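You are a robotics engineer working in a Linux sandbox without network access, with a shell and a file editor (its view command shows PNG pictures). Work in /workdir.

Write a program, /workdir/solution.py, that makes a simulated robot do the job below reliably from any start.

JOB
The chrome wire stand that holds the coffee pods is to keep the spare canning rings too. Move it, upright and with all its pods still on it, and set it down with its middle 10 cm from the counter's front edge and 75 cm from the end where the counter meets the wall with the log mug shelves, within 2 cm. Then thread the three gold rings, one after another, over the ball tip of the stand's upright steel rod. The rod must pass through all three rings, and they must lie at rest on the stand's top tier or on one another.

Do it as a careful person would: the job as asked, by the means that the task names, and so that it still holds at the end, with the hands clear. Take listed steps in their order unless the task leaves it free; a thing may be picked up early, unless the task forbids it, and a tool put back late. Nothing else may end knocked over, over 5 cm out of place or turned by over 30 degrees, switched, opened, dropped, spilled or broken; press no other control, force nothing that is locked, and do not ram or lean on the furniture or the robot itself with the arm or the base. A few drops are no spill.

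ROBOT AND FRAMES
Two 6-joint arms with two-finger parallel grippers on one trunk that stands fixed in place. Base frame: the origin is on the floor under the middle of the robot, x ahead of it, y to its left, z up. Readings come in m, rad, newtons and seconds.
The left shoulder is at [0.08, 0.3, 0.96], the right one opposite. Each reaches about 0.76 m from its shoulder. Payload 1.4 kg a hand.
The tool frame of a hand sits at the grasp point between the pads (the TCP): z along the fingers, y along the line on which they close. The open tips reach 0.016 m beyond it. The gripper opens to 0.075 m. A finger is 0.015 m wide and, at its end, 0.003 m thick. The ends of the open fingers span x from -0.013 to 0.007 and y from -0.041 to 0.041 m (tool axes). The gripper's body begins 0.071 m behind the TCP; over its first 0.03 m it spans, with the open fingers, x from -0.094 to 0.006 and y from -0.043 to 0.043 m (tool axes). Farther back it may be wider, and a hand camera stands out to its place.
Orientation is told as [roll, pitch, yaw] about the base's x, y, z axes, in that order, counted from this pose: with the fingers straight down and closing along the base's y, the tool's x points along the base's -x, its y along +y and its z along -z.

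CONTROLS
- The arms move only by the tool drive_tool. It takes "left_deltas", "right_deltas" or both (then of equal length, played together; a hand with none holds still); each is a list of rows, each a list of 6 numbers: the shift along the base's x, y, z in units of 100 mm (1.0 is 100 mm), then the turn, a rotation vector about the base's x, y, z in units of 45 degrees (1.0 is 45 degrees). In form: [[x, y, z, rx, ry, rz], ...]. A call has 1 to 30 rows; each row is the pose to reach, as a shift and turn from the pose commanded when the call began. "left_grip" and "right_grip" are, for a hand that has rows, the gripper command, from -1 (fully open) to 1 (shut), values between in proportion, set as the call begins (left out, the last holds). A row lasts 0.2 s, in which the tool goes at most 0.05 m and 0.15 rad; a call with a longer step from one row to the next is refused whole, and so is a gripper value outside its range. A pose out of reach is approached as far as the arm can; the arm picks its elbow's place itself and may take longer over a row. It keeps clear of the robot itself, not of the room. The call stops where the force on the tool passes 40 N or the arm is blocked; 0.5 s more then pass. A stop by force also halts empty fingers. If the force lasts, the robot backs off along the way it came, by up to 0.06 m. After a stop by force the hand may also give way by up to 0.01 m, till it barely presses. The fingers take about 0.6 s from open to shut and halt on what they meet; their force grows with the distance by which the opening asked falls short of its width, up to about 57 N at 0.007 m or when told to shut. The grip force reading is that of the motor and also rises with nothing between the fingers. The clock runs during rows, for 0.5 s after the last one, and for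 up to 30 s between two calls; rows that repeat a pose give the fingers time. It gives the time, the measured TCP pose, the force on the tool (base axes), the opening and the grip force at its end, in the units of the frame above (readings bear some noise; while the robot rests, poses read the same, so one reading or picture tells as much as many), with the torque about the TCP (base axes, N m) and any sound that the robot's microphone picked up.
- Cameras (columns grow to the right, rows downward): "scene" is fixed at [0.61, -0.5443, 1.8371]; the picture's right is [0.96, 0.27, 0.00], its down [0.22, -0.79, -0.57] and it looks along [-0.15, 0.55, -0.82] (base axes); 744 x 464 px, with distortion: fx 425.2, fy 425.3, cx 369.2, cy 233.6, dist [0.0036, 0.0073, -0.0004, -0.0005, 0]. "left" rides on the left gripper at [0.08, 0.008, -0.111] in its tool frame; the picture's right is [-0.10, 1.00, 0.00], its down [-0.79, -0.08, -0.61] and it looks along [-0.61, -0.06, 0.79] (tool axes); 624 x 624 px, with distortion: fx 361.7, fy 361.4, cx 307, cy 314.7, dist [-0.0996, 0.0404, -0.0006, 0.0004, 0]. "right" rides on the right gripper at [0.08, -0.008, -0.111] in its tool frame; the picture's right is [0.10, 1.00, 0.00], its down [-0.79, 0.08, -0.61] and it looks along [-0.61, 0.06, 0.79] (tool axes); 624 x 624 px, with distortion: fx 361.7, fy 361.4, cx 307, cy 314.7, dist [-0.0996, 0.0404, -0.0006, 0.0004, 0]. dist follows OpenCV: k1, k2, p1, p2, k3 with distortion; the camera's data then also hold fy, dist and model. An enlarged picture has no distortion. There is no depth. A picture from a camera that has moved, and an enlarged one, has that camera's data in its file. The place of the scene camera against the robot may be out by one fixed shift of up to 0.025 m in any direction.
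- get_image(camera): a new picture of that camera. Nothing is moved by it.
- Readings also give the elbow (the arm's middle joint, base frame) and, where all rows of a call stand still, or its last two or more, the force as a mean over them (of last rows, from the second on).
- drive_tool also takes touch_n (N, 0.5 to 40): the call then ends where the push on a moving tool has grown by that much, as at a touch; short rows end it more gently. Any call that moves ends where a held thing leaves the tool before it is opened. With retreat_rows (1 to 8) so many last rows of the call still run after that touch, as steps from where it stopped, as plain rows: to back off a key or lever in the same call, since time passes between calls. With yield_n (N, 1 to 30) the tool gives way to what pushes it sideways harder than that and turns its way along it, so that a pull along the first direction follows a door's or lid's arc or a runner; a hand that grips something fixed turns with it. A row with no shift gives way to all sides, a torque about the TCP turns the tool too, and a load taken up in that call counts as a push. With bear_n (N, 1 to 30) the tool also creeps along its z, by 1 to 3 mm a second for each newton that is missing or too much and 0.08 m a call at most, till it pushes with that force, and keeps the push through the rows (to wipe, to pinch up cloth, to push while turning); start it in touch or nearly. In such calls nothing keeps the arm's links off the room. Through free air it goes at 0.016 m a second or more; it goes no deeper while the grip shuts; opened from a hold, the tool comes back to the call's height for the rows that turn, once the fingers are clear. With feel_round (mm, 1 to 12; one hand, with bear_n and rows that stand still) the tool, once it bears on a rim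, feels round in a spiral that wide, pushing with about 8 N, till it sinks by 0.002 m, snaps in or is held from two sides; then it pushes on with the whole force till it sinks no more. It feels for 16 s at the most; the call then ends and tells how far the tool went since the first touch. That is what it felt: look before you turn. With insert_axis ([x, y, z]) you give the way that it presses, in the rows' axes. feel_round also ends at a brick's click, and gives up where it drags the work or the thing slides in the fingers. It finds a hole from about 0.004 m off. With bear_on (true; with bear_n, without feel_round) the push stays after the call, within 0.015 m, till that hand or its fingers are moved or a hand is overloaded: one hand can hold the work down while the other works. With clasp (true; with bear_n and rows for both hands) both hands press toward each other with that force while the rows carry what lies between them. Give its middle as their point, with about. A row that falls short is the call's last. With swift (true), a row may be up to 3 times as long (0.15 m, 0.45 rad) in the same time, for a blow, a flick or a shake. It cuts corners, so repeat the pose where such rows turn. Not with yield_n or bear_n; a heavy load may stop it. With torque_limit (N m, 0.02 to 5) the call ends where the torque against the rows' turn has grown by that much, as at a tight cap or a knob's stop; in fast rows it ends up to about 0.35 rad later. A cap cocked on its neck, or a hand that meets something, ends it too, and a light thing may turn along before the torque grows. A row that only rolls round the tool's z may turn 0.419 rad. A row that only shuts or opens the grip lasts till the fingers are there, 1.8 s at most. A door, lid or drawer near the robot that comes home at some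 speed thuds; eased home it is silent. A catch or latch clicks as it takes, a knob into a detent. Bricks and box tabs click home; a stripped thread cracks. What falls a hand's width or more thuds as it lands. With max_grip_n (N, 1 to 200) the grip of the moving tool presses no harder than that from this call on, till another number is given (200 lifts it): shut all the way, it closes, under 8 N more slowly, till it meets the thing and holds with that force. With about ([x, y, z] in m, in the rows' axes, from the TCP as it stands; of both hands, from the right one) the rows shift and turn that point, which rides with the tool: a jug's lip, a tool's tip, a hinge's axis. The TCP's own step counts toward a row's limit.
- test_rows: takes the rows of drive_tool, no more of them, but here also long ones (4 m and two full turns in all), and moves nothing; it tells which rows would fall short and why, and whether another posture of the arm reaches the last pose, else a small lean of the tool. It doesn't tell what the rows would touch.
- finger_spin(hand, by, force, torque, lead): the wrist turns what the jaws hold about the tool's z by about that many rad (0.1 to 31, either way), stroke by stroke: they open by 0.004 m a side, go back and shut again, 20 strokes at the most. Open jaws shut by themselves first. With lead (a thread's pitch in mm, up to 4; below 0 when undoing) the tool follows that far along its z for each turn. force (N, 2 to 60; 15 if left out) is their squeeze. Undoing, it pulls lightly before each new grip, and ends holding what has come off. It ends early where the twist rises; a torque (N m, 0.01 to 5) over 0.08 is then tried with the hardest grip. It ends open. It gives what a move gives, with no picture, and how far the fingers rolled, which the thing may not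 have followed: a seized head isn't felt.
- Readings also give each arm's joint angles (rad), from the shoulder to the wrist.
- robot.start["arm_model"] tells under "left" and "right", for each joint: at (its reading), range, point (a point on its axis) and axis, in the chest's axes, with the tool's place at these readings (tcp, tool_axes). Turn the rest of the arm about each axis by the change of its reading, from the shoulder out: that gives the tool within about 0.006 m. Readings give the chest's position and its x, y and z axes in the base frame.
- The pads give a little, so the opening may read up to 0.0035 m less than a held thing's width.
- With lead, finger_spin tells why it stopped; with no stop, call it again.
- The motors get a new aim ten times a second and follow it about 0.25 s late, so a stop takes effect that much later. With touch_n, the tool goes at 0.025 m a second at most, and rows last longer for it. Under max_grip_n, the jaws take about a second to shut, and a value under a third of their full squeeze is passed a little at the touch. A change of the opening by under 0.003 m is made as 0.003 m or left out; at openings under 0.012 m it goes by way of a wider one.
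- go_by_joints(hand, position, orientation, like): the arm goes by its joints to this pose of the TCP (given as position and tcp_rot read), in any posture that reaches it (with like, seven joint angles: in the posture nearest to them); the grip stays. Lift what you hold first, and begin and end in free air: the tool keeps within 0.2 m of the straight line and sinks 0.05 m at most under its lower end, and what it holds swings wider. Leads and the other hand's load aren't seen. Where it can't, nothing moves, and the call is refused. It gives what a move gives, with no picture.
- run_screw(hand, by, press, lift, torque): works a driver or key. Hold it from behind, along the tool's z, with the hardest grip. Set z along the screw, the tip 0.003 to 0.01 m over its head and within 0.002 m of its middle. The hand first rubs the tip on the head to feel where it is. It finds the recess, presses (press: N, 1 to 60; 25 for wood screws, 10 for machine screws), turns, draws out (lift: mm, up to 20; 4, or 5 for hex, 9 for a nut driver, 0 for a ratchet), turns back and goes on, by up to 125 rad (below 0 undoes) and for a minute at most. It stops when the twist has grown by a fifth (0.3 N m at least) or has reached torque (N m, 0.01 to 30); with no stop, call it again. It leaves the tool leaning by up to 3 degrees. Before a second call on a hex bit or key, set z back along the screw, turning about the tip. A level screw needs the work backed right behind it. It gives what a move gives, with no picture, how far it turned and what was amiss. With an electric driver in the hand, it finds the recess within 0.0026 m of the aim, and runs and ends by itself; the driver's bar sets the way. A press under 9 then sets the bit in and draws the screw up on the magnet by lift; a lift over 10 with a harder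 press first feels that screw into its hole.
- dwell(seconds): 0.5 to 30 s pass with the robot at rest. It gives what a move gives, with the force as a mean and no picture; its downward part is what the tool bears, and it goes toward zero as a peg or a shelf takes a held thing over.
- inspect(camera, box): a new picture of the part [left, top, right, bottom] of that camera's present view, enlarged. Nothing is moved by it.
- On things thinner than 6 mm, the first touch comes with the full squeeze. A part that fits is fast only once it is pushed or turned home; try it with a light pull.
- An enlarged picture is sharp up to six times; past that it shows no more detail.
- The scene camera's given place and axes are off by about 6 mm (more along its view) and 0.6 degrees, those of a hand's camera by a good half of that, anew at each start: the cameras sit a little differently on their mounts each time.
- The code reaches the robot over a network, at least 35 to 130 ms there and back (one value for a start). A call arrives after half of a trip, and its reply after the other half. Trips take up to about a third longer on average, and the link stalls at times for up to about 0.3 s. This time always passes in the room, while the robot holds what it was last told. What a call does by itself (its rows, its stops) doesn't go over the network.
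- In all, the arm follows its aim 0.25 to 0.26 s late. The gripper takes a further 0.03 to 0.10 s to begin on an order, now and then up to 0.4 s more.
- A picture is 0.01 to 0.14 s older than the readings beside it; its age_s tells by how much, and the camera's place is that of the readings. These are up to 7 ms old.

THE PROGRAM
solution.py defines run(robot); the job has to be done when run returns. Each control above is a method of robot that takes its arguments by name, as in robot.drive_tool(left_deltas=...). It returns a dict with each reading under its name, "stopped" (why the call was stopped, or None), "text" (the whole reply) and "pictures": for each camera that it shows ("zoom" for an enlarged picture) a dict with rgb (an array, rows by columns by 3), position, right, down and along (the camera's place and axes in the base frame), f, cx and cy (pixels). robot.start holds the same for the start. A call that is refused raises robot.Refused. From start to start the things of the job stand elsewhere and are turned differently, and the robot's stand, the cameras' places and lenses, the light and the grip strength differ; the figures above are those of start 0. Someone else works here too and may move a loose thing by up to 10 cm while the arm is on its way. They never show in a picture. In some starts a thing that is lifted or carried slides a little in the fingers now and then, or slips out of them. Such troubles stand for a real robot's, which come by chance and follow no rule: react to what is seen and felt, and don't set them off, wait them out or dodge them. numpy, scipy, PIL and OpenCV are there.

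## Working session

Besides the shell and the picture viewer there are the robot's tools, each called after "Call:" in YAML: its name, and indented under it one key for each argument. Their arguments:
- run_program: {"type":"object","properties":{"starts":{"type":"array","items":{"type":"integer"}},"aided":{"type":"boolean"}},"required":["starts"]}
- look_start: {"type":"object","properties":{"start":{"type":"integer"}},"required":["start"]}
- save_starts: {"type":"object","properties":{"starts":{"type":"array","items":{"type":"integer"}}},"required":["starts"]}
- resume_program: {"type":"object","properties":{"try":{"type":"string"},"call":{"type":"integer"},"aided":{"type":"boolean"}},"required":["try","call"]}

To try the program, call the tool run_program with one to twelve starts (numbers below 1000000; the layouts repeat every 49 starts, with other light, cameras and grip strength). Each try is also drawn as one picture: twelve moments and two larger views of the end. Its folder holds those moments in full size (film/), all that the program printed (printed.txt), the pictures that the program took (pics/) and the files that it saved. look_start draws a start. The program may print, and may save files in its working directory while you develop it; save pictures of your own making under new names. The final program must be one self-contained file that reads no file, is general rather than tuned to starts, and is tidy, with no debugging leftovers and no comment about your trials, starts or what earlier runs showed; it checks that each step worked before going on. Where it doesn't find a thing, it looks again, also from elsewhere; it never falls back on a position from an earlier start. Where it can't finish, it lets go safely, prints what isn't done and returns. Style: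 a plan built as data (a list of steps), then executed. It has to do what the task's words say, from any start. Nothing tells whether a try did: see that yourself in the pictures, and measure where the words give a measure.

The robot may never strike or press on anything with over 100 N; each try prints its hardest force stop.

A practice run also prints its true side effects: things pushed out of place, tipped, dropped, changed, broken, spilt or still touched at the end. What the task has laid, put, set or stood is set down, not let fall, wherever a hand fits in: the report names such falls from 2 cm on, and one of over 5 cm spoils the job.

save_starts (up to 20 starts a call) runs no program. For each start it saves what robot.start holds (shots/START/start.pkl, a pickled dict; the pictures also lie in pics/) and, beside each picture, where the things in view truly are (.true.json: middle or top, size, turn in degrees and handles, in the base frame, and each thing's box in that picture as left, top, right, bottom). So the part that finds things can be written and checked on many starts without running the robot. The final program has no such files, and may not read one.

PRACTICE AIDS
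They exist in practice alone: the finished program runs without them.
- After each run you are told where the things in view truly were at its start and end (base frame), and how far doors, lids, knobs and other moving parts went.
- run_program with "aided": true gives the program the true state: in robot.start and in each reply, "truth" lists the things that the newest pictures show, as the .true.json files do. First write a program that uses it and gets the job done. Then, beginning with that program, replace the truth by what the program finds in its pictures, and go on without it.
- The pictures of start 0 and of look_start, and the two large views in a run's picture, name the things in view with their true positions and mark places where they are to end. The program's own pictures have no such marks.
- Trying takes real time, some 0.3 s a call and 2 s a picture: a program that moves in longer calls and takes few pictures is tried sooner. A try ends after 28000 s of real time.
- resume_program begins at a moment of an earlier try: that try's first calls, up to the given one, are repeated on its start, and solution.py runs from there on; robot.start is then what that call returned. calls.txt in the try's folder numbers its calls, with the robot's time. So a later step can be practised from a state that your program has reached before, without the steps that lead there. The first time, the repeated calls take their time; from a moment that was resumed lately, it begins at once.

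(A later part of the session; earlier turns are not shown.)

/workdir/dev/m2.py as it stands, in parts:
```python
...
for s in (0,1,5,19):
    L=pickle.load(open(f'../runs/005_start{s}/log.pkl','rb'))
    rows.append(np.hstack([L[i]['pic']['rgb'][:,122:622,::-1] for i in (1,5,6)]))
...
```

View /workdir/dev/m.png

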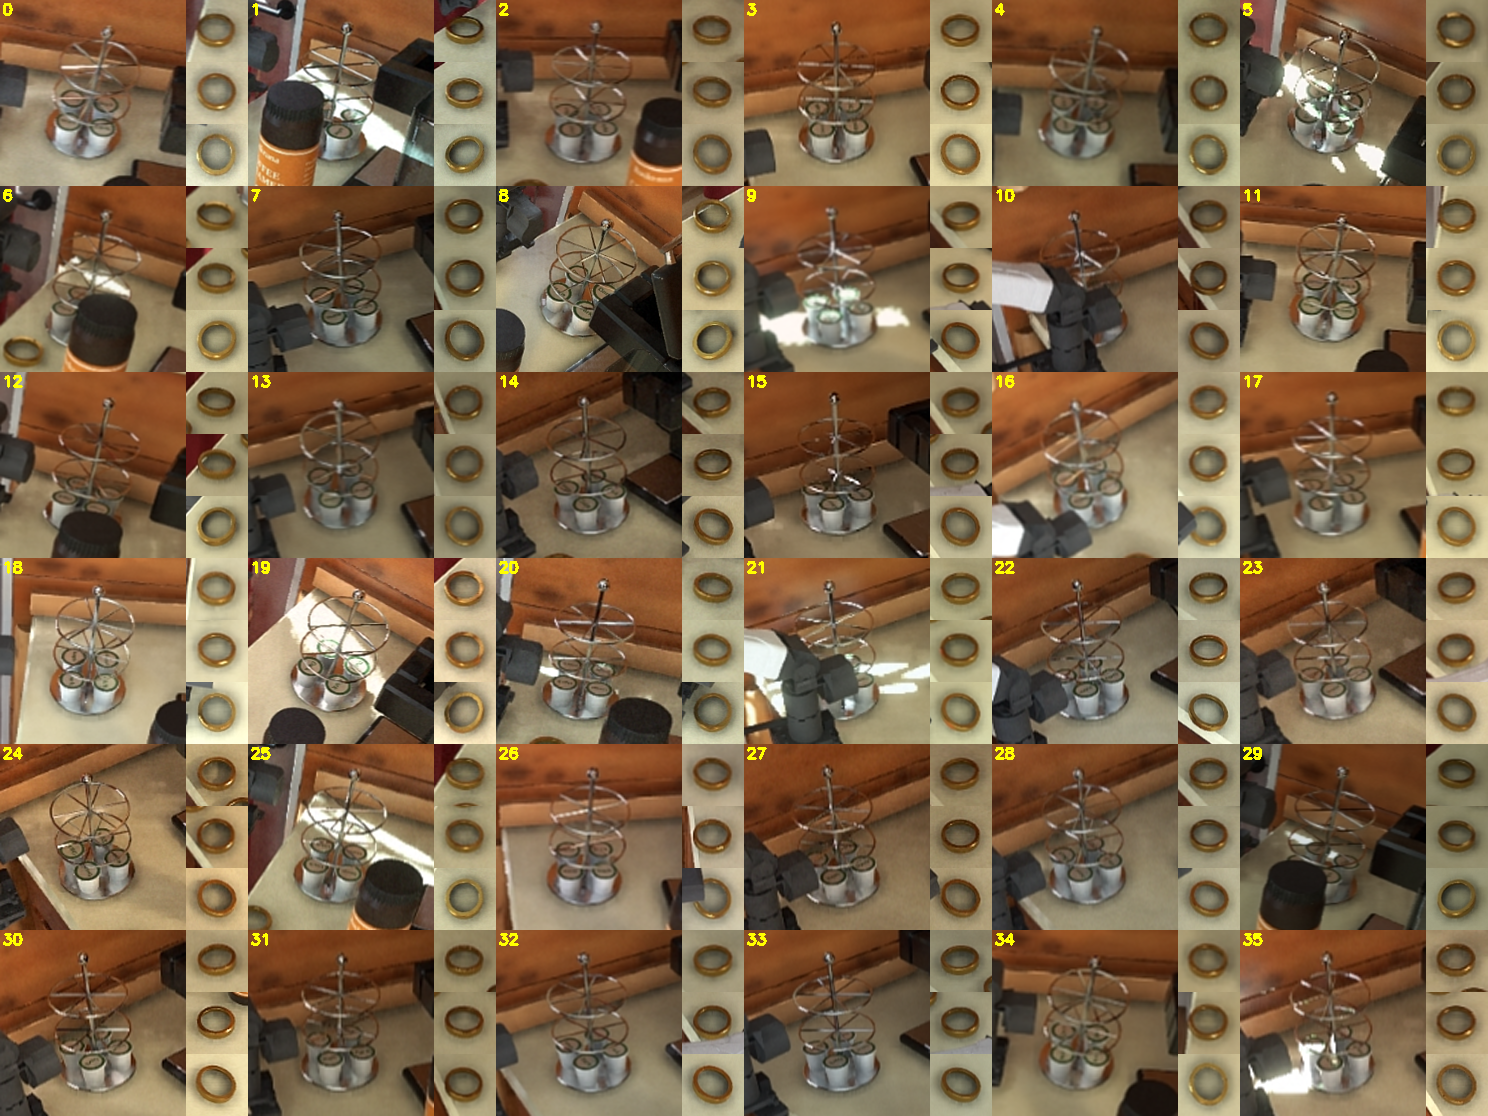

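```bash
mkdir -p /workdir/dev/src; cd /workdir/dev/src; cat > a_head.py <<'E'
"""Move the pod stand to its new place, then thread the three canning rings over its rod.

The scene camera finds the counter's corner and the things on it. Every grasp and every
threading is then aimed with the hand's own camera, by fitting the thing's known outline.
Lengths are in metres; the hand's tilt (from straight down) and yaw are in degrees.
"""
import itertools
from collections import namedtuple

import cv2
import numpy as np
from scipy.spatial.transform import Rotation

# The job.
FROM_EDGE, FROM_WALL = 0.10, 0.75
RING_COUNT = 3

# Sizes of the things and of the fixed furniture.
COUNTER_Z = 0.91
TRIM_DEPTH = 0.02
BASE_RADIUS, BASE_HEIGHT = 0.075, 0.008
HOOP_RADIUS, HOOP_HEIGHTS, WIRE_RADIUS = 0.070, (0.090, 0.165), 0.002
TIER_HEIGHT = HOOP_HEIGHTS[1] + WIRE_RADIUS
ROD_RADIUS, BALL_RADIUS, BALL_HEIGHT = 0.004, 0.011, 0.240
RING_RADIUS, RING_HOLE, RING_HEIGHT = 0.037, 0.029, 0.015
CANISTER_RADIUS, CANISTER_HEIGHT = 0.043, 0.25

UP = np.array([0.0, 0.0, 1.0])
ZERO = np.zeros(3)
LEVEL = np.eye(3)


class Trouble(Exception):
    """A step cannot go on."""


def unit(vectors):
    return vectors / (np.linalg.norm(vectors, axis=-1, keepdims=True) + 1e-12)


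def turn(rotvec):
    return Rotation.from_rotvec(rotvec).as_matrix()


def rotvec_of(matrix):
    return Rotation.from_matrix(matrix).as_rotvec()


def heading(yaw):
    return np.array([np.cos(np.radians(yaw)), np.sin(np.radians(yaw)), 0.0])


def at_height(point, z):
    return np.array([point[0], point[1], z])


def apart(a, b):
    """Distance as seen from above."""
    return float(np.hypot(a[0] - b[0], a[1] - b[1]))


E
cat > c_arm.py <<'E'
# ---------------------------------------------------------------------------- arms

FINGERS_DOWN = np.diag([-1.0, 1.0, -1.0])
FULL_GAP = 0.075
JOINT_LAG = np.array([4, 10, 9, 9, 6, 5]) * 1e-3       # rad by which friction holds a joint back
JOINT_STIFFNESS = np.array([80, 80, 80, 10, 10, 10])   # N m / rad
ELBOW, ELBOW_STRAIGHT = 2, 0.24

# Spheres (x, y, z, radius) in the tool frame that cover the hand, its camera and one finger.
HAND_SPHERES = np.array(
    [[x, y, -0.086, 0.028] for x in (-0.018, -0.07) for y in (-0.026, 0.026)]
    + [[-0.044, 0, -0.125, 0.034], [-0.044, 0, -0.166, 0.036], [-0.095, 0, -0.166, 0.044],
       [-0.044, 0, -0.205, 0.036], [0.08, 0, -0.113, 0.014], [0.035, 0, -0.117, 0.01]])
FINGER_SPHERES = np.array([[-0.003, 0.001, 0.006, 0.009], [-0.009, 0.004, -0.02, 0.014],
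                           [-0.008, 0.011, -0.056, 0.018], [-0.044, 0.011, -0.052, 0.018],
                           [-0.08, 0.011, -0.06, 0.018]])

# Where a point that rides with the hand is to be, and how the hand is to lean there.
Spot = namedtuple("Spot", "point tilt yaw")


def hand_axes(tilt, yaw):
    return Rotation.from_euler("xyz", [0, -tilt, yaw], degrees=True).as_matrix() @ FINGERS_DOWN


class Arm:
    """Kinematics of one arm, and moves that allow for its friction and sag."""

    def __init__(self, robot, side):
        self.robot, self.side = robot, side
        model = robot.start["arm_model"][side]
        chest = np.array(robot.start["chest position"])
        joints = [i for i, (low, high) in enumerate(model["range"]) if high > low]
        self.model_q = np.array(model["at"])[joints]
        self.limits = np.array(model["range"])[joints].T
        self.limits[0, ELBOW] = ELBOW_STRAIGHT + 0.1
        self.pivots = np.array(model["point"])[joints] + chest
        self.hinges = unit(np.array(model["axis"])[joints])
        self.model_tcp = np.array(model["tcp"]) + chest
        self.model_axes = Rotation.from_matrix(np.transpose(model["tool_axes"])).as_matrix()
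        self.base = self.pivots[0]
        self.q = self.model_q
        self.read(robot.start)
        self.aim = (self.tcp, self.axes)
        self.load = 0.0
        self.skew = LEVEL
        camera = robot.start["pictures"][side]
        self.camera_place = self.axes.T @ (camera["position"] - self.tcp)
        self.camera_axes = self.axes.T @ camera_axes(camera)

    def read(self, reply):
        self.tcp = np.array(reply[self.side + "_position"])
        roll_pitch_yaw = reply[self.side + "_tcp_rot"]
        self.axes = Rotation.from_euler("xyz", roll_pitch_yaw).as_matrix() @ FINGERS_DOWN
        self.gap = reply[self.side + "_finger_gap"]
        self.q, _ = self.solve(self.tcp, self.axes, self.q)

    @property
    def true_axes(self):
        """The hand's axes as read, put right by what its camera has seen."""
        return self.axes @ self.skew

    def forward(self, q):
        """TCP, tool axes, joint places and Jacobian at the joint angles q."""
        rotation, shift, places, hinges = LEVEL, ZERO, [], []
        steps = turn(self.hinges * (q - self.model_q)[:, None])
        for pivot, hinge, step in zip(self.pivots, self.hinges, steps):
            places.append(rotation @ pivot + shift)
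            hinges.append(rotation @ hinge)
            rotation = rotation @ step
            shift = places[-1] - rotation @ pivot
        tcp = rotation @ self.model_tcp + shift
        jacobian = np.hstack([np.cross(hinges, tcp - places), hinges]).T
        return tcp, rotation @ self.model_axes, np.array(places), jacobian

    def solve(self, tcp, axes, q):
        """Joint angles near q for a pose, and whether the arm reaches it with some room to spare."""
        for _ in range(12):
            now, now_axes, _, jacobian = self.forward(q)
            miss = np.r_[tcp - now, rotvec_of(axes @ now_axes.T)]
            if np.abs(miss).max() < 1e-4:
                return q, bool(np.all(q > self.limits[0] + 0.05) and np.all(q < self.limits[1] - 0.05))
            step = np.linalg.solve(jacobian.T @ jacobian + 1e-7 * np.eye(6), jacobian.T @ miss)
            q = q + step / max(1.0, np.abs(step).max() / 0.5)
            q[ELBOW] = max(q[ELBOW], ELBOW_STRAIGHT + 0.03)
        return q, False

    def bearing(self, point):
        return float(np.degrees(np.arctan2(point[1] - self.base[1], point[0] - self.base[0])))

    def spot(self, rider=ZERO):
        """Where the hand is now; rider is the point meant, in the tool frame."""
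        axes = self.true_axes
        yaw = np.degrees(np.arctan2(-axes[0, 1], axes[1, 1]))
        return Spot(self.tcp + axes @ rider, np.degrees(np.arctan2(-axes[2, 0], -axes[2, 2])), yaw)

    def reach(self, spot, rider, q):
        """Joint angles for a spot, tilting the hand up as far as needed, or None."""
        for tilt in np.arange(spot.tilt, max(spot.tilt, 97) + 1, 2.0):
            axes = hand_axes(tilt, spot.yaw)
            found, reached = self.solve(spot.point - axes @ rider, axes @ self.skew.T, q)
            if reached:
                return found
        return None

    def route(self, spots, rider=ZERO, stride=0.03):
        """Joint angles along straight lines from the first spot through the others, or None."""
        path, q = [], self.q
        for a, b in zip(spots, spots[1:]):
            swing = np.hypot(b.tilt - a.tilt, b.yaw - a.yaw)
            count = int(max(np.linalg.norm(b.point - a.point) / stride, swing / (180 * stride))) + 1
            for share in np.arange(1, count + 1) / count:
                q = self.reach(Spot(*(u + share * (v - u) for u, v in zip(a, b))), rider, q)
                if q is None:
                    return None
                path.append(q)
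        return path

    def spheres(self, path, gap):
        """Spheres (x, y, z, radius) that cover the hand and the forearm all along a path."""
        finger = FINGER_SPHERES + [0, gap / 2, 0, 0]
        hand = np.vstack([HAND_SPHERES, finger, finger * [1, -1, 1, 1]])
        cover = []
        for q in path:
            tcp, axes, places, _ = self.forward(q)
            cover.append(np.c_[tcp + hand[:, :3] @ (axes @ self.skew).T, hand[:, 3]])
            cover.append(np.c_[np.linspace(places[2], places[3], 6), np.full(6, 0.045)])
        return np.vstack(cover)

    def give(self, q):
        """How far each joint gives way to each newton that hangs from the hand."""
        return self.forward(q)[3][2] / JOINT_STIFFNESS

    def play(self, aims, **options):
        """Command a list of poses. False if the robot stopped on the way."""
        for first in range(0, len(aims), 30):
            part = aims[first:first + 30]
            rows = [np.r_[(tcp - self.aim[0]) / 0.1, rotvec_of(axes @ self.aim[1].T) / (np.pi / 4)]
                    for tcp, axes in part]
            reply = self.robot.drive_tool(**{self.side + "_deltas": np.array(rows).tolist()}, **options)
            self.read(reply)
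            self.aim = part[-1]
            if reply["stopped"] or "out of reach" in reply["text"]:
                self.aim = (self.tcp, self.axes)
                return False
        return True

    def follow(self, path, load=None, extra=0.0):
        """Drive along a path of joint angles while the load changes over to the one given."""
        load = self.load if load is None else load
        aims, before, way = [self.aim], self.q, 0.0
        for q, weight in zip(path, np.linspace(self.load, load, len(path) + 1)[1:]):
            way = np.clip(way + (q - before) / 0.003, -1, 1)
            tcp, axes = self.forward(q + JOINT_LAG * way + weight * self.give(q) + extra)[:2]
            last_tcp, last_axes = aims[-1]
            shift, swing = tcp - last_tcp, rotvec_of(axes @ last_axes.T)
            count = int(max(np.linalg.norm(shift) / 0.045, np.linalg.norm(swing) / 0.135)) + 1
            aims += [(last_tcp + share * shift, turn(share * swing) @ last_axes)
                     for share in np.arange(1, count + 1) / count]
            before = q
        self.load = load
        return self.play(aims[1:])

    def go(self, *spots, rider=ZERO, stride=0.03, within=None, load=None):
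        """Move through the spots; with within, correct until that near the last one."""
        path = self.route([self.spot(rider), *spots], rider, stride)
        if path is None:
            raise Trouble(f"the {self.side} hand cannot reach {np.round(spots[-1].point, 2)}")
        if not self.follow(path, load):
            return False
        extra = 0.0
        for _ in range(3 if within else 0):
            if np.linalg.norm(self.spot(rider).point - spots[-1].point) < within:
                break
            extra = extra + 0.5 * np.clip(path[-1] - self.q, -0.03, 0.03)
            if not self.follow(path[-1:], extra=extra):
                return False
        return True

    def set_gap(self, gap, **options):
        return self.play([self.aim] * 3, **{self.side + "_grip": 1 - 2 * gap / FULL_GAP}, **options)


E
cat > dbg.py <<'E'


class Spy:
    def __init__(s, robot):
        s.r = robot; s.start = robot.start; s.Refused = robot.Refused; s.log = []; s.n = 0
        s.state = {k: v for k, v in robot.start.items() if k not in ('pictures', 'truth', 'text')}
        s.truth = robot.start.get('truth'); s.tag = ''; s.known = {}
        s.log.append(dict(cam='start', state=dict(s.state), truth=s.truth, pics={c: {k: v for k, v in p.items() if k != 'rgb'} for c, p in robot.start['pictures'].items()}))
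        s.state.pop('arm_model')
    def __getattr__(s, name):
        def call(**kw):
            r = getattr(s.r, name)(**kw); s.n += 1
            s.state.update({k: v for k, v in r.items() if k not in ('pictures', 'truth', 'text')})
            if r.get('pictures'):
                s.truth = r.get('truth')
                p = dict(list(r['pictures'].values())[0]); p['rgb'] = cv2.imencode('.webp', p['rgb'][:, :, ::-1], [cv2.IMWRITE_WEBP_QUALITY, 101])[1]
                s.log.append(dict(cam=kw['camera'], box=kw.get('box'), tag=s.tag, pic=p, truth=s.truth, state=dict(s.state), call=s.n, extra={}))
                tr = [(o['name'][:5], o['centre'], o['tilt']) for o in s.truth or [] if o['name'] in ('pod stand', 'canning ring')]
                new = [t for t in tr if str(t) not in s.known]
                s.known.update({str(t): 1 for t in tr})
                print(f"[{s.n}] PIC {len(s.log)-1} {kw['camera']} {s.tag}", new or '')
            elif name == 'drive_tool':
                h = 'left' if 'left_deltas' in kw else 'right'
                extra = [l for l in r['text'].split('\n') if not l.startswith(('left_', 'right_', 'chest', 'time', 'left joints', 'right joints'))]
                a = Rotation.from_euler('xyz', r[h + '_tcp_rot']).as_matrix() @ FINGERS_DOWN
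                print(f"[{s.n}] t={r['time_s']} {h} rows={len(kw[h+'_deltas'])} at {r[h+'_position']} tilt {np.degrees(np.arctan2(-a[2,0],-a[2,2])):.1f} yaw {np.degrees(np.arctan2(-a[0,1],a[1,1])):.1f} gap {r[h+'_finger_gap']} F {r[h+'_contact_force']}", r['stopped'] or '', extra or '')
            return r
        return call


_run = run
def run(robot):
    import pickle
    global SPY
    SPY = Spy(robot)
    np.set_printoptions(precision=4, suppress=True, linewidth=200)
    try: _run(SPY)
    finally: pickle.dump(SPY.log, open('log.pkl', 'wb'))
E
cat > x_aided.py <<'E'
def camera_axes(p):
    return Rotation.from_matrix(np.transpose([p["right"], p["down"], p["along"]])).as_matrix()

def run(robot):
    L,R=Arm(robot,'left'),Arm(robot,'right')
    def shoot(cam,P,half,tag):
        robot.tag=tag; p=robot.start['pictures'][cam]; H,W=p['rgb'].shape[:2]
        if cam=='scene': eye,ax=p['position'],camera_axes(p)
        else: a=L if cam=='left' else R; eye,ax=a.tcp+a.axes@a.camera_place,a.axes@a.camera_axes
        if P is None: box=[0,0,W,H]
        else:
            c=(P-eye)@ax; u=p['f']*c[0]/c[2]+p['cx']; v=p['f']*c[1]/c[2]+p['cy']; h=p['f']*half/c[2]
            box=[int(np.clip(u-h,0,W-60)),int(np.clip(v-h,0,H-60)),int(np.clip(u+h,60,W)),int(np.clip(v+h,60,H))]
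        robot.inspect(camera=cam,box=box)
    def things(n): return [np.array(o['centre']) for o in robot.truth if o['name']==n]
    def stand(): return at_height(things('pod stand')[0],COUNTER_Z)
    def park(a):
        s=a.spot(); b=a.bearing(s.point)
        a.go(Spot(at_height(a.base+0.3*heading(b),max(1.02,s.point[2])),40,b),Spot(at_height(a.base+[0.21,0,0],1.0),15,0))
    lv=things('back door lever')
    off=lv[0]-[.298,.631,.98] if lv else things('coffee cabinet right drawer')[0]-[0.667,-0.274,0.742]
    G=np.array([.54,-.2,.91])+off; S=stand(); rings=things('canning ring')
    for a in(L,R):
        s=a.spot(); a.go(s._replace(point=np.array([min(s.point[0],.37),s.point[1],0.98])),Spot(at_height(a.base+[0.21,0,0],1.0),15,0))
    shoot('scene',None,0,'full'); shoot('scene',np.array([.65,.35,1.02]),.28,'area'); shoot('scene',S+.125*UP,.16,'stand')
    for P in rings: shoot('scene',P,.085,'ring')
    shoot('scene',off+[.55,.53,.91],.15,'corner'); shoot('scene',G,.25,'edge')
    yaw=L.bearing(S)+(20 if S[1]-off[1]>0.39 else 5); u=heading(yaw)
    L.go(Spot(S-0.2*u+0.19*UP,45,yaw)); shoot('left',S+.125*UP,.2,'look')
    S=stand()
    L.go(Spot(S-0.06*u+0.203*UP,85,yaw),within=.003); shoot('left',None,0,'pre')
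    S=stand()
    L.go(Spot(S-0.06*u+0.203*UP,85,yaw),Spot(S+0.203*UP,85,yaw),stride=.015,within=.003); shoot('left',None,0,'at')
    L.set_gap(0); g=L.spot()
    up=g._replace(point=g.point+.038*UP)
    L.go(up,stride=.008,load=4.5)
    for k in range(2):
        e=up.point[2]-L.tcp[2]; c=L.give(L.q)@L.forward(L.q)[3][2]; print('zerr',e,'compliance',c,'tilt',L.spot().tilt-g.tilt)
        if abs(e)>.005: L.go(up,load=L.load+.7*e/c); print('load',L.load)
    shoot('left',None,0,'lifted'); shoot('scene',S+.15*UP,.18,'lifted')
    d=g.point-S; m=at_height([G[0],S[1]-.1],up.point[2]); e=at_height(G,up.point[2])
    if not L.go(Spot(m,g.tilt,L.bearing(m)+5),Spot(e,g.tilt,L.bearing(e)+5),stride=.015): shoot('scene',None,0,'lost'); return
    shoot('scene',G+.15*UP,.18,'over'); print('ERR',L.tcp-e,L.spot())
    s=Spot(at_height(G,g.point[2]),g.tilt,L.bearing(e)+5)
    L.go(s._replace(point=s.point+.012*UP),stride=.008); shoot('scene',G+.125*UP,.18,'low')
    L.go(s,stride=.003,load=0); shoot('scene',G+.125*UP,.18,'down'); shoot('left',None,0,'down')
    L.set_gap(FULL_GAP); s=L.spot(); L.go(s._replace(point=s.point-.11*heading(s.yaw)),stride=.02); park(L)
    shoot('scene',G+.125*UP,.16,'placed'); S=stand()
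    b=R.bearing(S); R.go(Spot(S-0.2*heading(b)+0.2*UP,45,b)); shoot('right',S+.125*UP,.2,'look'); park(R)
    WALL=0.034
    def pick(a,P,side):
        a.set_gap(0.04); yaw=a.bearing(P+side*WALL*heading(a.bearing(P)+90)); 
        for k in range(3):
            g=at_height(P,0.930)+side*WALL*heading(yaw+90)-0.008*heading(yaw)
            a.go(Spot(at_height(a.base+.28*heading(yaw),1.02),35,yaw),Spot(g+.08*UP-.05*heading(yaw),42,yaw)); shoot(a.side,P,.13,'ringfar')
            a.go(Spot(g+.035*UP,45,yaw),within=.003); shoot(a.side,P,.08,'ringpre')
            Q=min(things('canning ring'),key=lambda q:apart(q,P))
            if apart(P,Q)<.005: break
            P=Q; print('MOVED')
        a.go(Spot(g,45,yaw),stride=.008,within=.002); shoot(a.side,P,.07,'ringat')
        a.set_gap(0); s=a.spot(); a.go(s._replace(point=s.point+.035*UP),stride=.012); shoot(a.side,P+.035*UP,.07,'held')
        Q=min(things('canning ring'),key=lambda q:apart(q,P))
        return a.true_axes.T@(Q-a.tcp), a.spot().tilt
    def held(a,rider): 
        c=a.spot(rider).point; return min(things('canning ring'),key=lambda q:np.linalg.norm(q-c))
    for n in range(3):
        shoot('scene',None,0,'full')
        P=min([q for q in things('canning ring') if q[2]<.95],key=lambda q:q[1]); side=1 if P[1]>S[1] else -1
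        if apart(P,R.base)>.59 or (side>0 and R.bearing(P)-b<15):
            rider,t=pick(L,P,1); T=np.array([G[0]-.03,G[1]+.21,.9175]); y=L.bearing(T)+5
            if not L.go(Spot(T+.03*UP,t,y),rider=rider,stride=.02): shoot('scene',None,0,'lost'); return
            shoot('left',T+.03*UP,.07,'relay')
            L.go(Spot(T,t,y),rider=rider,stride=.006); L.set_gap(.03); s=L.spot(); L.go(s._replace(point=s.point+.05*UP),stride=.012); shoot('left',T,.08,'relayed'); park(L)
            shoot('scene',None,0,'full'); P=min(things('canning ring'),key=lambda q:apart(q,T))
        rider,t=pick(R,P,side); print('rider',rider)
        st=S+side*.17*heading(b+90); y=R.bearing(st)+side*3; top=S+.285*UP; y2=b+side*4
        if not R.go(Spot(at_height(st,.97),t,y),Spot(at_height(st,top[2]),t,y),Spot(top,t,y2),rider=rider,stride=.025,within=.004): shoot('scene',None,0,'lost'); return
        shoot('right',None,0,'above'); e=held(R,rider)-top; print('above err',e)
        aim=S-e*[1,1,0]; rest=TIER_HEIGHT+RING_HEIGHT*(n+.5)
        R.go(Spot(aim+.285*UP,t,y2),Spot(aim+(rest+.022)*UP,t,y2),rider=rider,stride=.012,within=.003); shoot('right',None,0,'through')
        e=held(R,rider)-(S+(rest+.022)*UP); print('through err',e); aim=aim-e
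        R.go(Spot(aim+(rest+.015)*UP,t,y2),Spot(aim+(rest-.002)*UP,t,y2),rider=rider,stride=.005); shoot('right',None,0,'seated')
        R.set_gap(.022); shoot('right',None,0,'opened'); s=R.spot()
        R.go(s._replace(point=s.point+.025*UP),s._replace(point=s.point+.04*UP-.05*heading(s.yaw)),stride=.008); shoot('right',None,0,'clear')
        R.set_gap(FULL_GAP); R.go(Spot(S-0.13*heading(b)+0.24*UP,45,b)); shoot('right',S+.17*UP,.13,'check'); park(R)
        shoot('scene',S+.17*UP,.12,'check')
E
cat a_head.py c_arm.py x_aided.py dbg.py > ../../solution.py
python3 -c "
import cv2,numpy as np
im=cv2.imread('/workdir/shots/0/pics/000_scene.png'); b=cv2.imencode('.webp',im,[cv2.IMWRITE_WEBP_QUALITY,101])[1]; print(len(b),np.abs(cv2.imdecode(b,1).astype(int)-im).max())"
```

```text
395812 0
```

Call:
run_program:
  starts: [0]
  aided: true

```text
start 0: the program ran to its end; ended at 19 s after 22 calls; force stops 0; side effects: none; picture: runs/007_start0/film.png
truly, at the start (base frame, m): pod stand middle [0.65, 0.38, 1.035], turned 0.0 degrees; canning ring middle [0.494, 0.154, 0.917], turned 71.0 degrees; canning ring middle [0.575, -0.071, 0.917], turned 80.0 degrees; canning ring middle [0.563, -0.345, 0.917], turned -78.0 degrees; coffee pod middle [0.619, 0.348, 0.94], turned 0.0 degrees; coffee pod middle [0.618, 0.411, 0.94], turned 0.0 degrees; coffee pod middle [0.682, 0.349, 0.94], turned 0.0 degrees; coffee cabinet right drawer middle [0.667, -0.274, 0.742], slid to 0.0 (shut 0.0, open 0.384); coffee pod middle [0.681, 0.412, 0.94], turned 0.0 degrees; coffee cabinet left drawer middle [0.667, 0.242, 0.742], slid to 0.0 (shut 0.0, open 0.384); back door lever middle [0.298, 0.631, 0.98], turned to -0.0 degrees (shut 0.0, open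 45.0); creamer canister middle [0.715, 0.03, 1.035], turned -25.0 degrees
truly, at the end (base frame, m): pod stand middle [0.679, 0.385, 1.035], turned -8.0 degrees; canning ring middle [0.494, 0.154, 0.917], turned 71.0 degrees; canning ring middle [0.575, -0.071, 0.917], turned 80.0 degrees; canning ring middle [0.563, -0.345, 0.917], turned -78.0 degrees; mug middle [0.668, 0.469, 1.345], turned -20.0 degrees; mug middle [0.766, 0.457, 1.345], turned -70.0 degrees; coffee pod middle [0.644, 0.358, 0.94], turned -8.0 degrees; coffee pod middle [0.653, 0.421, 0.94], turned -8.0 degrees; coffee pod middle [0.706, 0.35, 0.94], turned -8.0 degrees; coffee maker lid middle [0.856, 0.25, 1.229], turned to 54.9 degrees (shut 0.0, open 75.0); coffee pod middle [0.718, 0.416, 0.94], turned -8.0 degrees; sugar pot middle [0.855, 0.48, 1.322], turned 0.0 degrees; sugar pot lid middle [0.855, 0.48, 1.36], turned 0.0 degrees; pod coffee maker small cup button middle [0.96, 0.275, 1.163], slid to -0.0 (shut 0.0, open 0.003); pod coffee maker middle [0.89, 0.203, 1.035], turned -90.0 degrees; pod coffee maker large cup button middle [0.96, 0.225, 1.163], slid to -0.0 (shut 0.0, open 0.003)
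truly, parts that move: coffee cabinet right drawer slides from 0 (shut) to 384 (open) mm: 0 at the start, 0 to 0 on the way, 0 at the end; coffee cabinet left drawer slides from 0 (shut) to 384 (open) mm: 0 at the start, 0 to 0 on the way, 0 at the end; back door lever turns from 0 (shut) to 45 (open) degrees: -0 at the start, -0 to -0 on the way, -0 at the end; red door curtain turns from 0 (shut) to 80 (open) degrees: 0 at the start, 0 to 0 on the way, 0 at the end; coffee maker lid turns from 0 (shut) to 75 (open) degrees: 54.9 at the start, 54.9 to 54.9 on the way, 54.9 at the end; pod coffee maker small cup button slides from 0 (shut) to 3 (open) mm: -0 at the start, -0 to -0 on the way, -0 at the end; pendant light switch turns from -25 (shut) to 25 (open) degrees: 25 at the start, 25 to 25 on the way, 25 at the end; ceiling light switch turns from -25 (shut) to 25 (open) degrees: -25 at the start, -25 to -25 on the way, -25 at the end
[1] t=2.2 left rows=8 at [0.2701, 0.2986, 1.0] tilt 15.2 yaw -0.0 gap 0.0749 F [3.3, 0.2, 2.2]  
[2] t=4.4 right rows=8 at [0.2705, -0.3011, 1.0004] tilt 14.9 yaw -0.2 gap 0.0749 F [2.2, 1.6, 3.0]  
[3] PIC 1 scene full [('pod s', [0.65, 0.38, 1.035], 0), ('canni', [0.494, 0.154, 0.917], 0), ('canni', [0.575, -0.071, 0.917], 0), ('canni', [0.563, -0.345, 0.917], 0)]
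[4] PIC 2 scene area 
[5] PIC 3 scene stand 
[6] PIC 4 scene ring 
[7] PIC 5 scene ring 
[8] PIC 6 scene ring 
[9] PIC 7 scene corner 
[10] PIC 8 scene edge 
[11] t=9.5 left rows=8 at [0.4546, 0.3367, 1.0989] tilt 44.9 yaw 13.1 gap 0.0749 F [-4.7, -1.2, -4.5]  
[12] PIC 9 left look 
[13] t=12.1 left rows=8 at [0.5904, 0.3662, 1.1123] tilt 84.7 yaw 12.7 gap 0.0749 F [0.5, -0.6, 3.8]  
[14] PIC 10 left pre 
[15] t=14.1 left rows=5 at [0.6495, 0.3789, 1.1127] tilt 84.9 yaw 12.8 gap 0.0749 F [-9.0, -0.6, -2.8]  
[16] PIC 11 left at 
[17] t=16.1 left rows=3 at [0.6498, 0.3802, 1.1124] tilt 84.9 yaw 12.6 gap 0.0076 F [-5.4, -0.6, 0.2]  
[18] t=17.7 left rows=5 at [0.6501, 0.3796, 1.1482] tilt 84.4 yaw 12.6 gap 0.0079 F [0.1, -0.5, -6.2]  
zerr 0.0021999999999999797 compliance 0.012548129708866188 tilt -0.537575240312421
zerr 0.0021999999999999797 compliance 0.012548129708866188 tilt -0.537575240312421
[19] PIC 12 left lifted [('pod s', [0.669, 0.384, 1.04], 4)]
[20] PIC 13 scene lifted [('pod s', [0.679, 0.385, 1.035], 0)]
[21] t=19.3 left rows=30 at [0.6494, 0.3755, 1.18] tilt 89.6 yaw 11.8 gap 0.0 F [-1.3, -0.4, 0.2] stopped in row 1 (left hand): the held thing left the tool; the commanded pose is now the measured one ['stopped in row 1 (left hand): the held thing left the tool; the commanded pose is now the measured one']
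[22] PIC 14 scene lost
```

```bash
cd /workdir; cat > dev/mont.py <<'E'
import sys,pickle,cv2,numpy as np
L=pickle.load(open(sys.argv[1]+'/log.pkl','rb')); idx=[int(a) for a in sys.argv[3:]]; n=int(sys.argv[2])
S=min(1500//n,624)
ims=[]
for i in idx:
    im=L[i]['pic']['rgb']
    im=cv2.imdecode(im,1) if im.ndim<3 else im[:,:,::-1]
    im=np.ascontiguousarray(im)
    for uv,col in L[i].get('extra',{}).get('marks',[]):
        for q in uv:
            if abs(q).max()<5000: cv2.circle(im,(int(round(q[0])),int(round(q[1]))),1,col,-1)
    h,w=im.shape[:2]
    if w>h: im=im[:,(w-h)//2:(w+h)//2] if L[i]['box'] is not None and L[i]['box'][2]-L[i]['box'][0]<600 else np.vstack([im,np.zeros((w-h,w,3),np.uint8)])
    if L[i]['cam']!='scene': im=im[::-1,::-1]
    im=cv2.resize(np.ascontiguousarray(im),(S,S),interpolation=cv2.INTER_AREA); cv2.putText(im,f"{i} {L[i]['tag']}",(5,18),0,0.6,(0,255,255),2); ims.append(im)
while len(ims)%n: ims.append(ims[0]*0)
cv2.imwrite('/workdir/dev/m.png',np.vstack([np.hstack(ims[k:k+n]) for k in range(0,len(ims),n)]))
E
python3 dev/mont.py runs/007_start0 3 9 10 11 12 13 14
```

```text
(no output)
```

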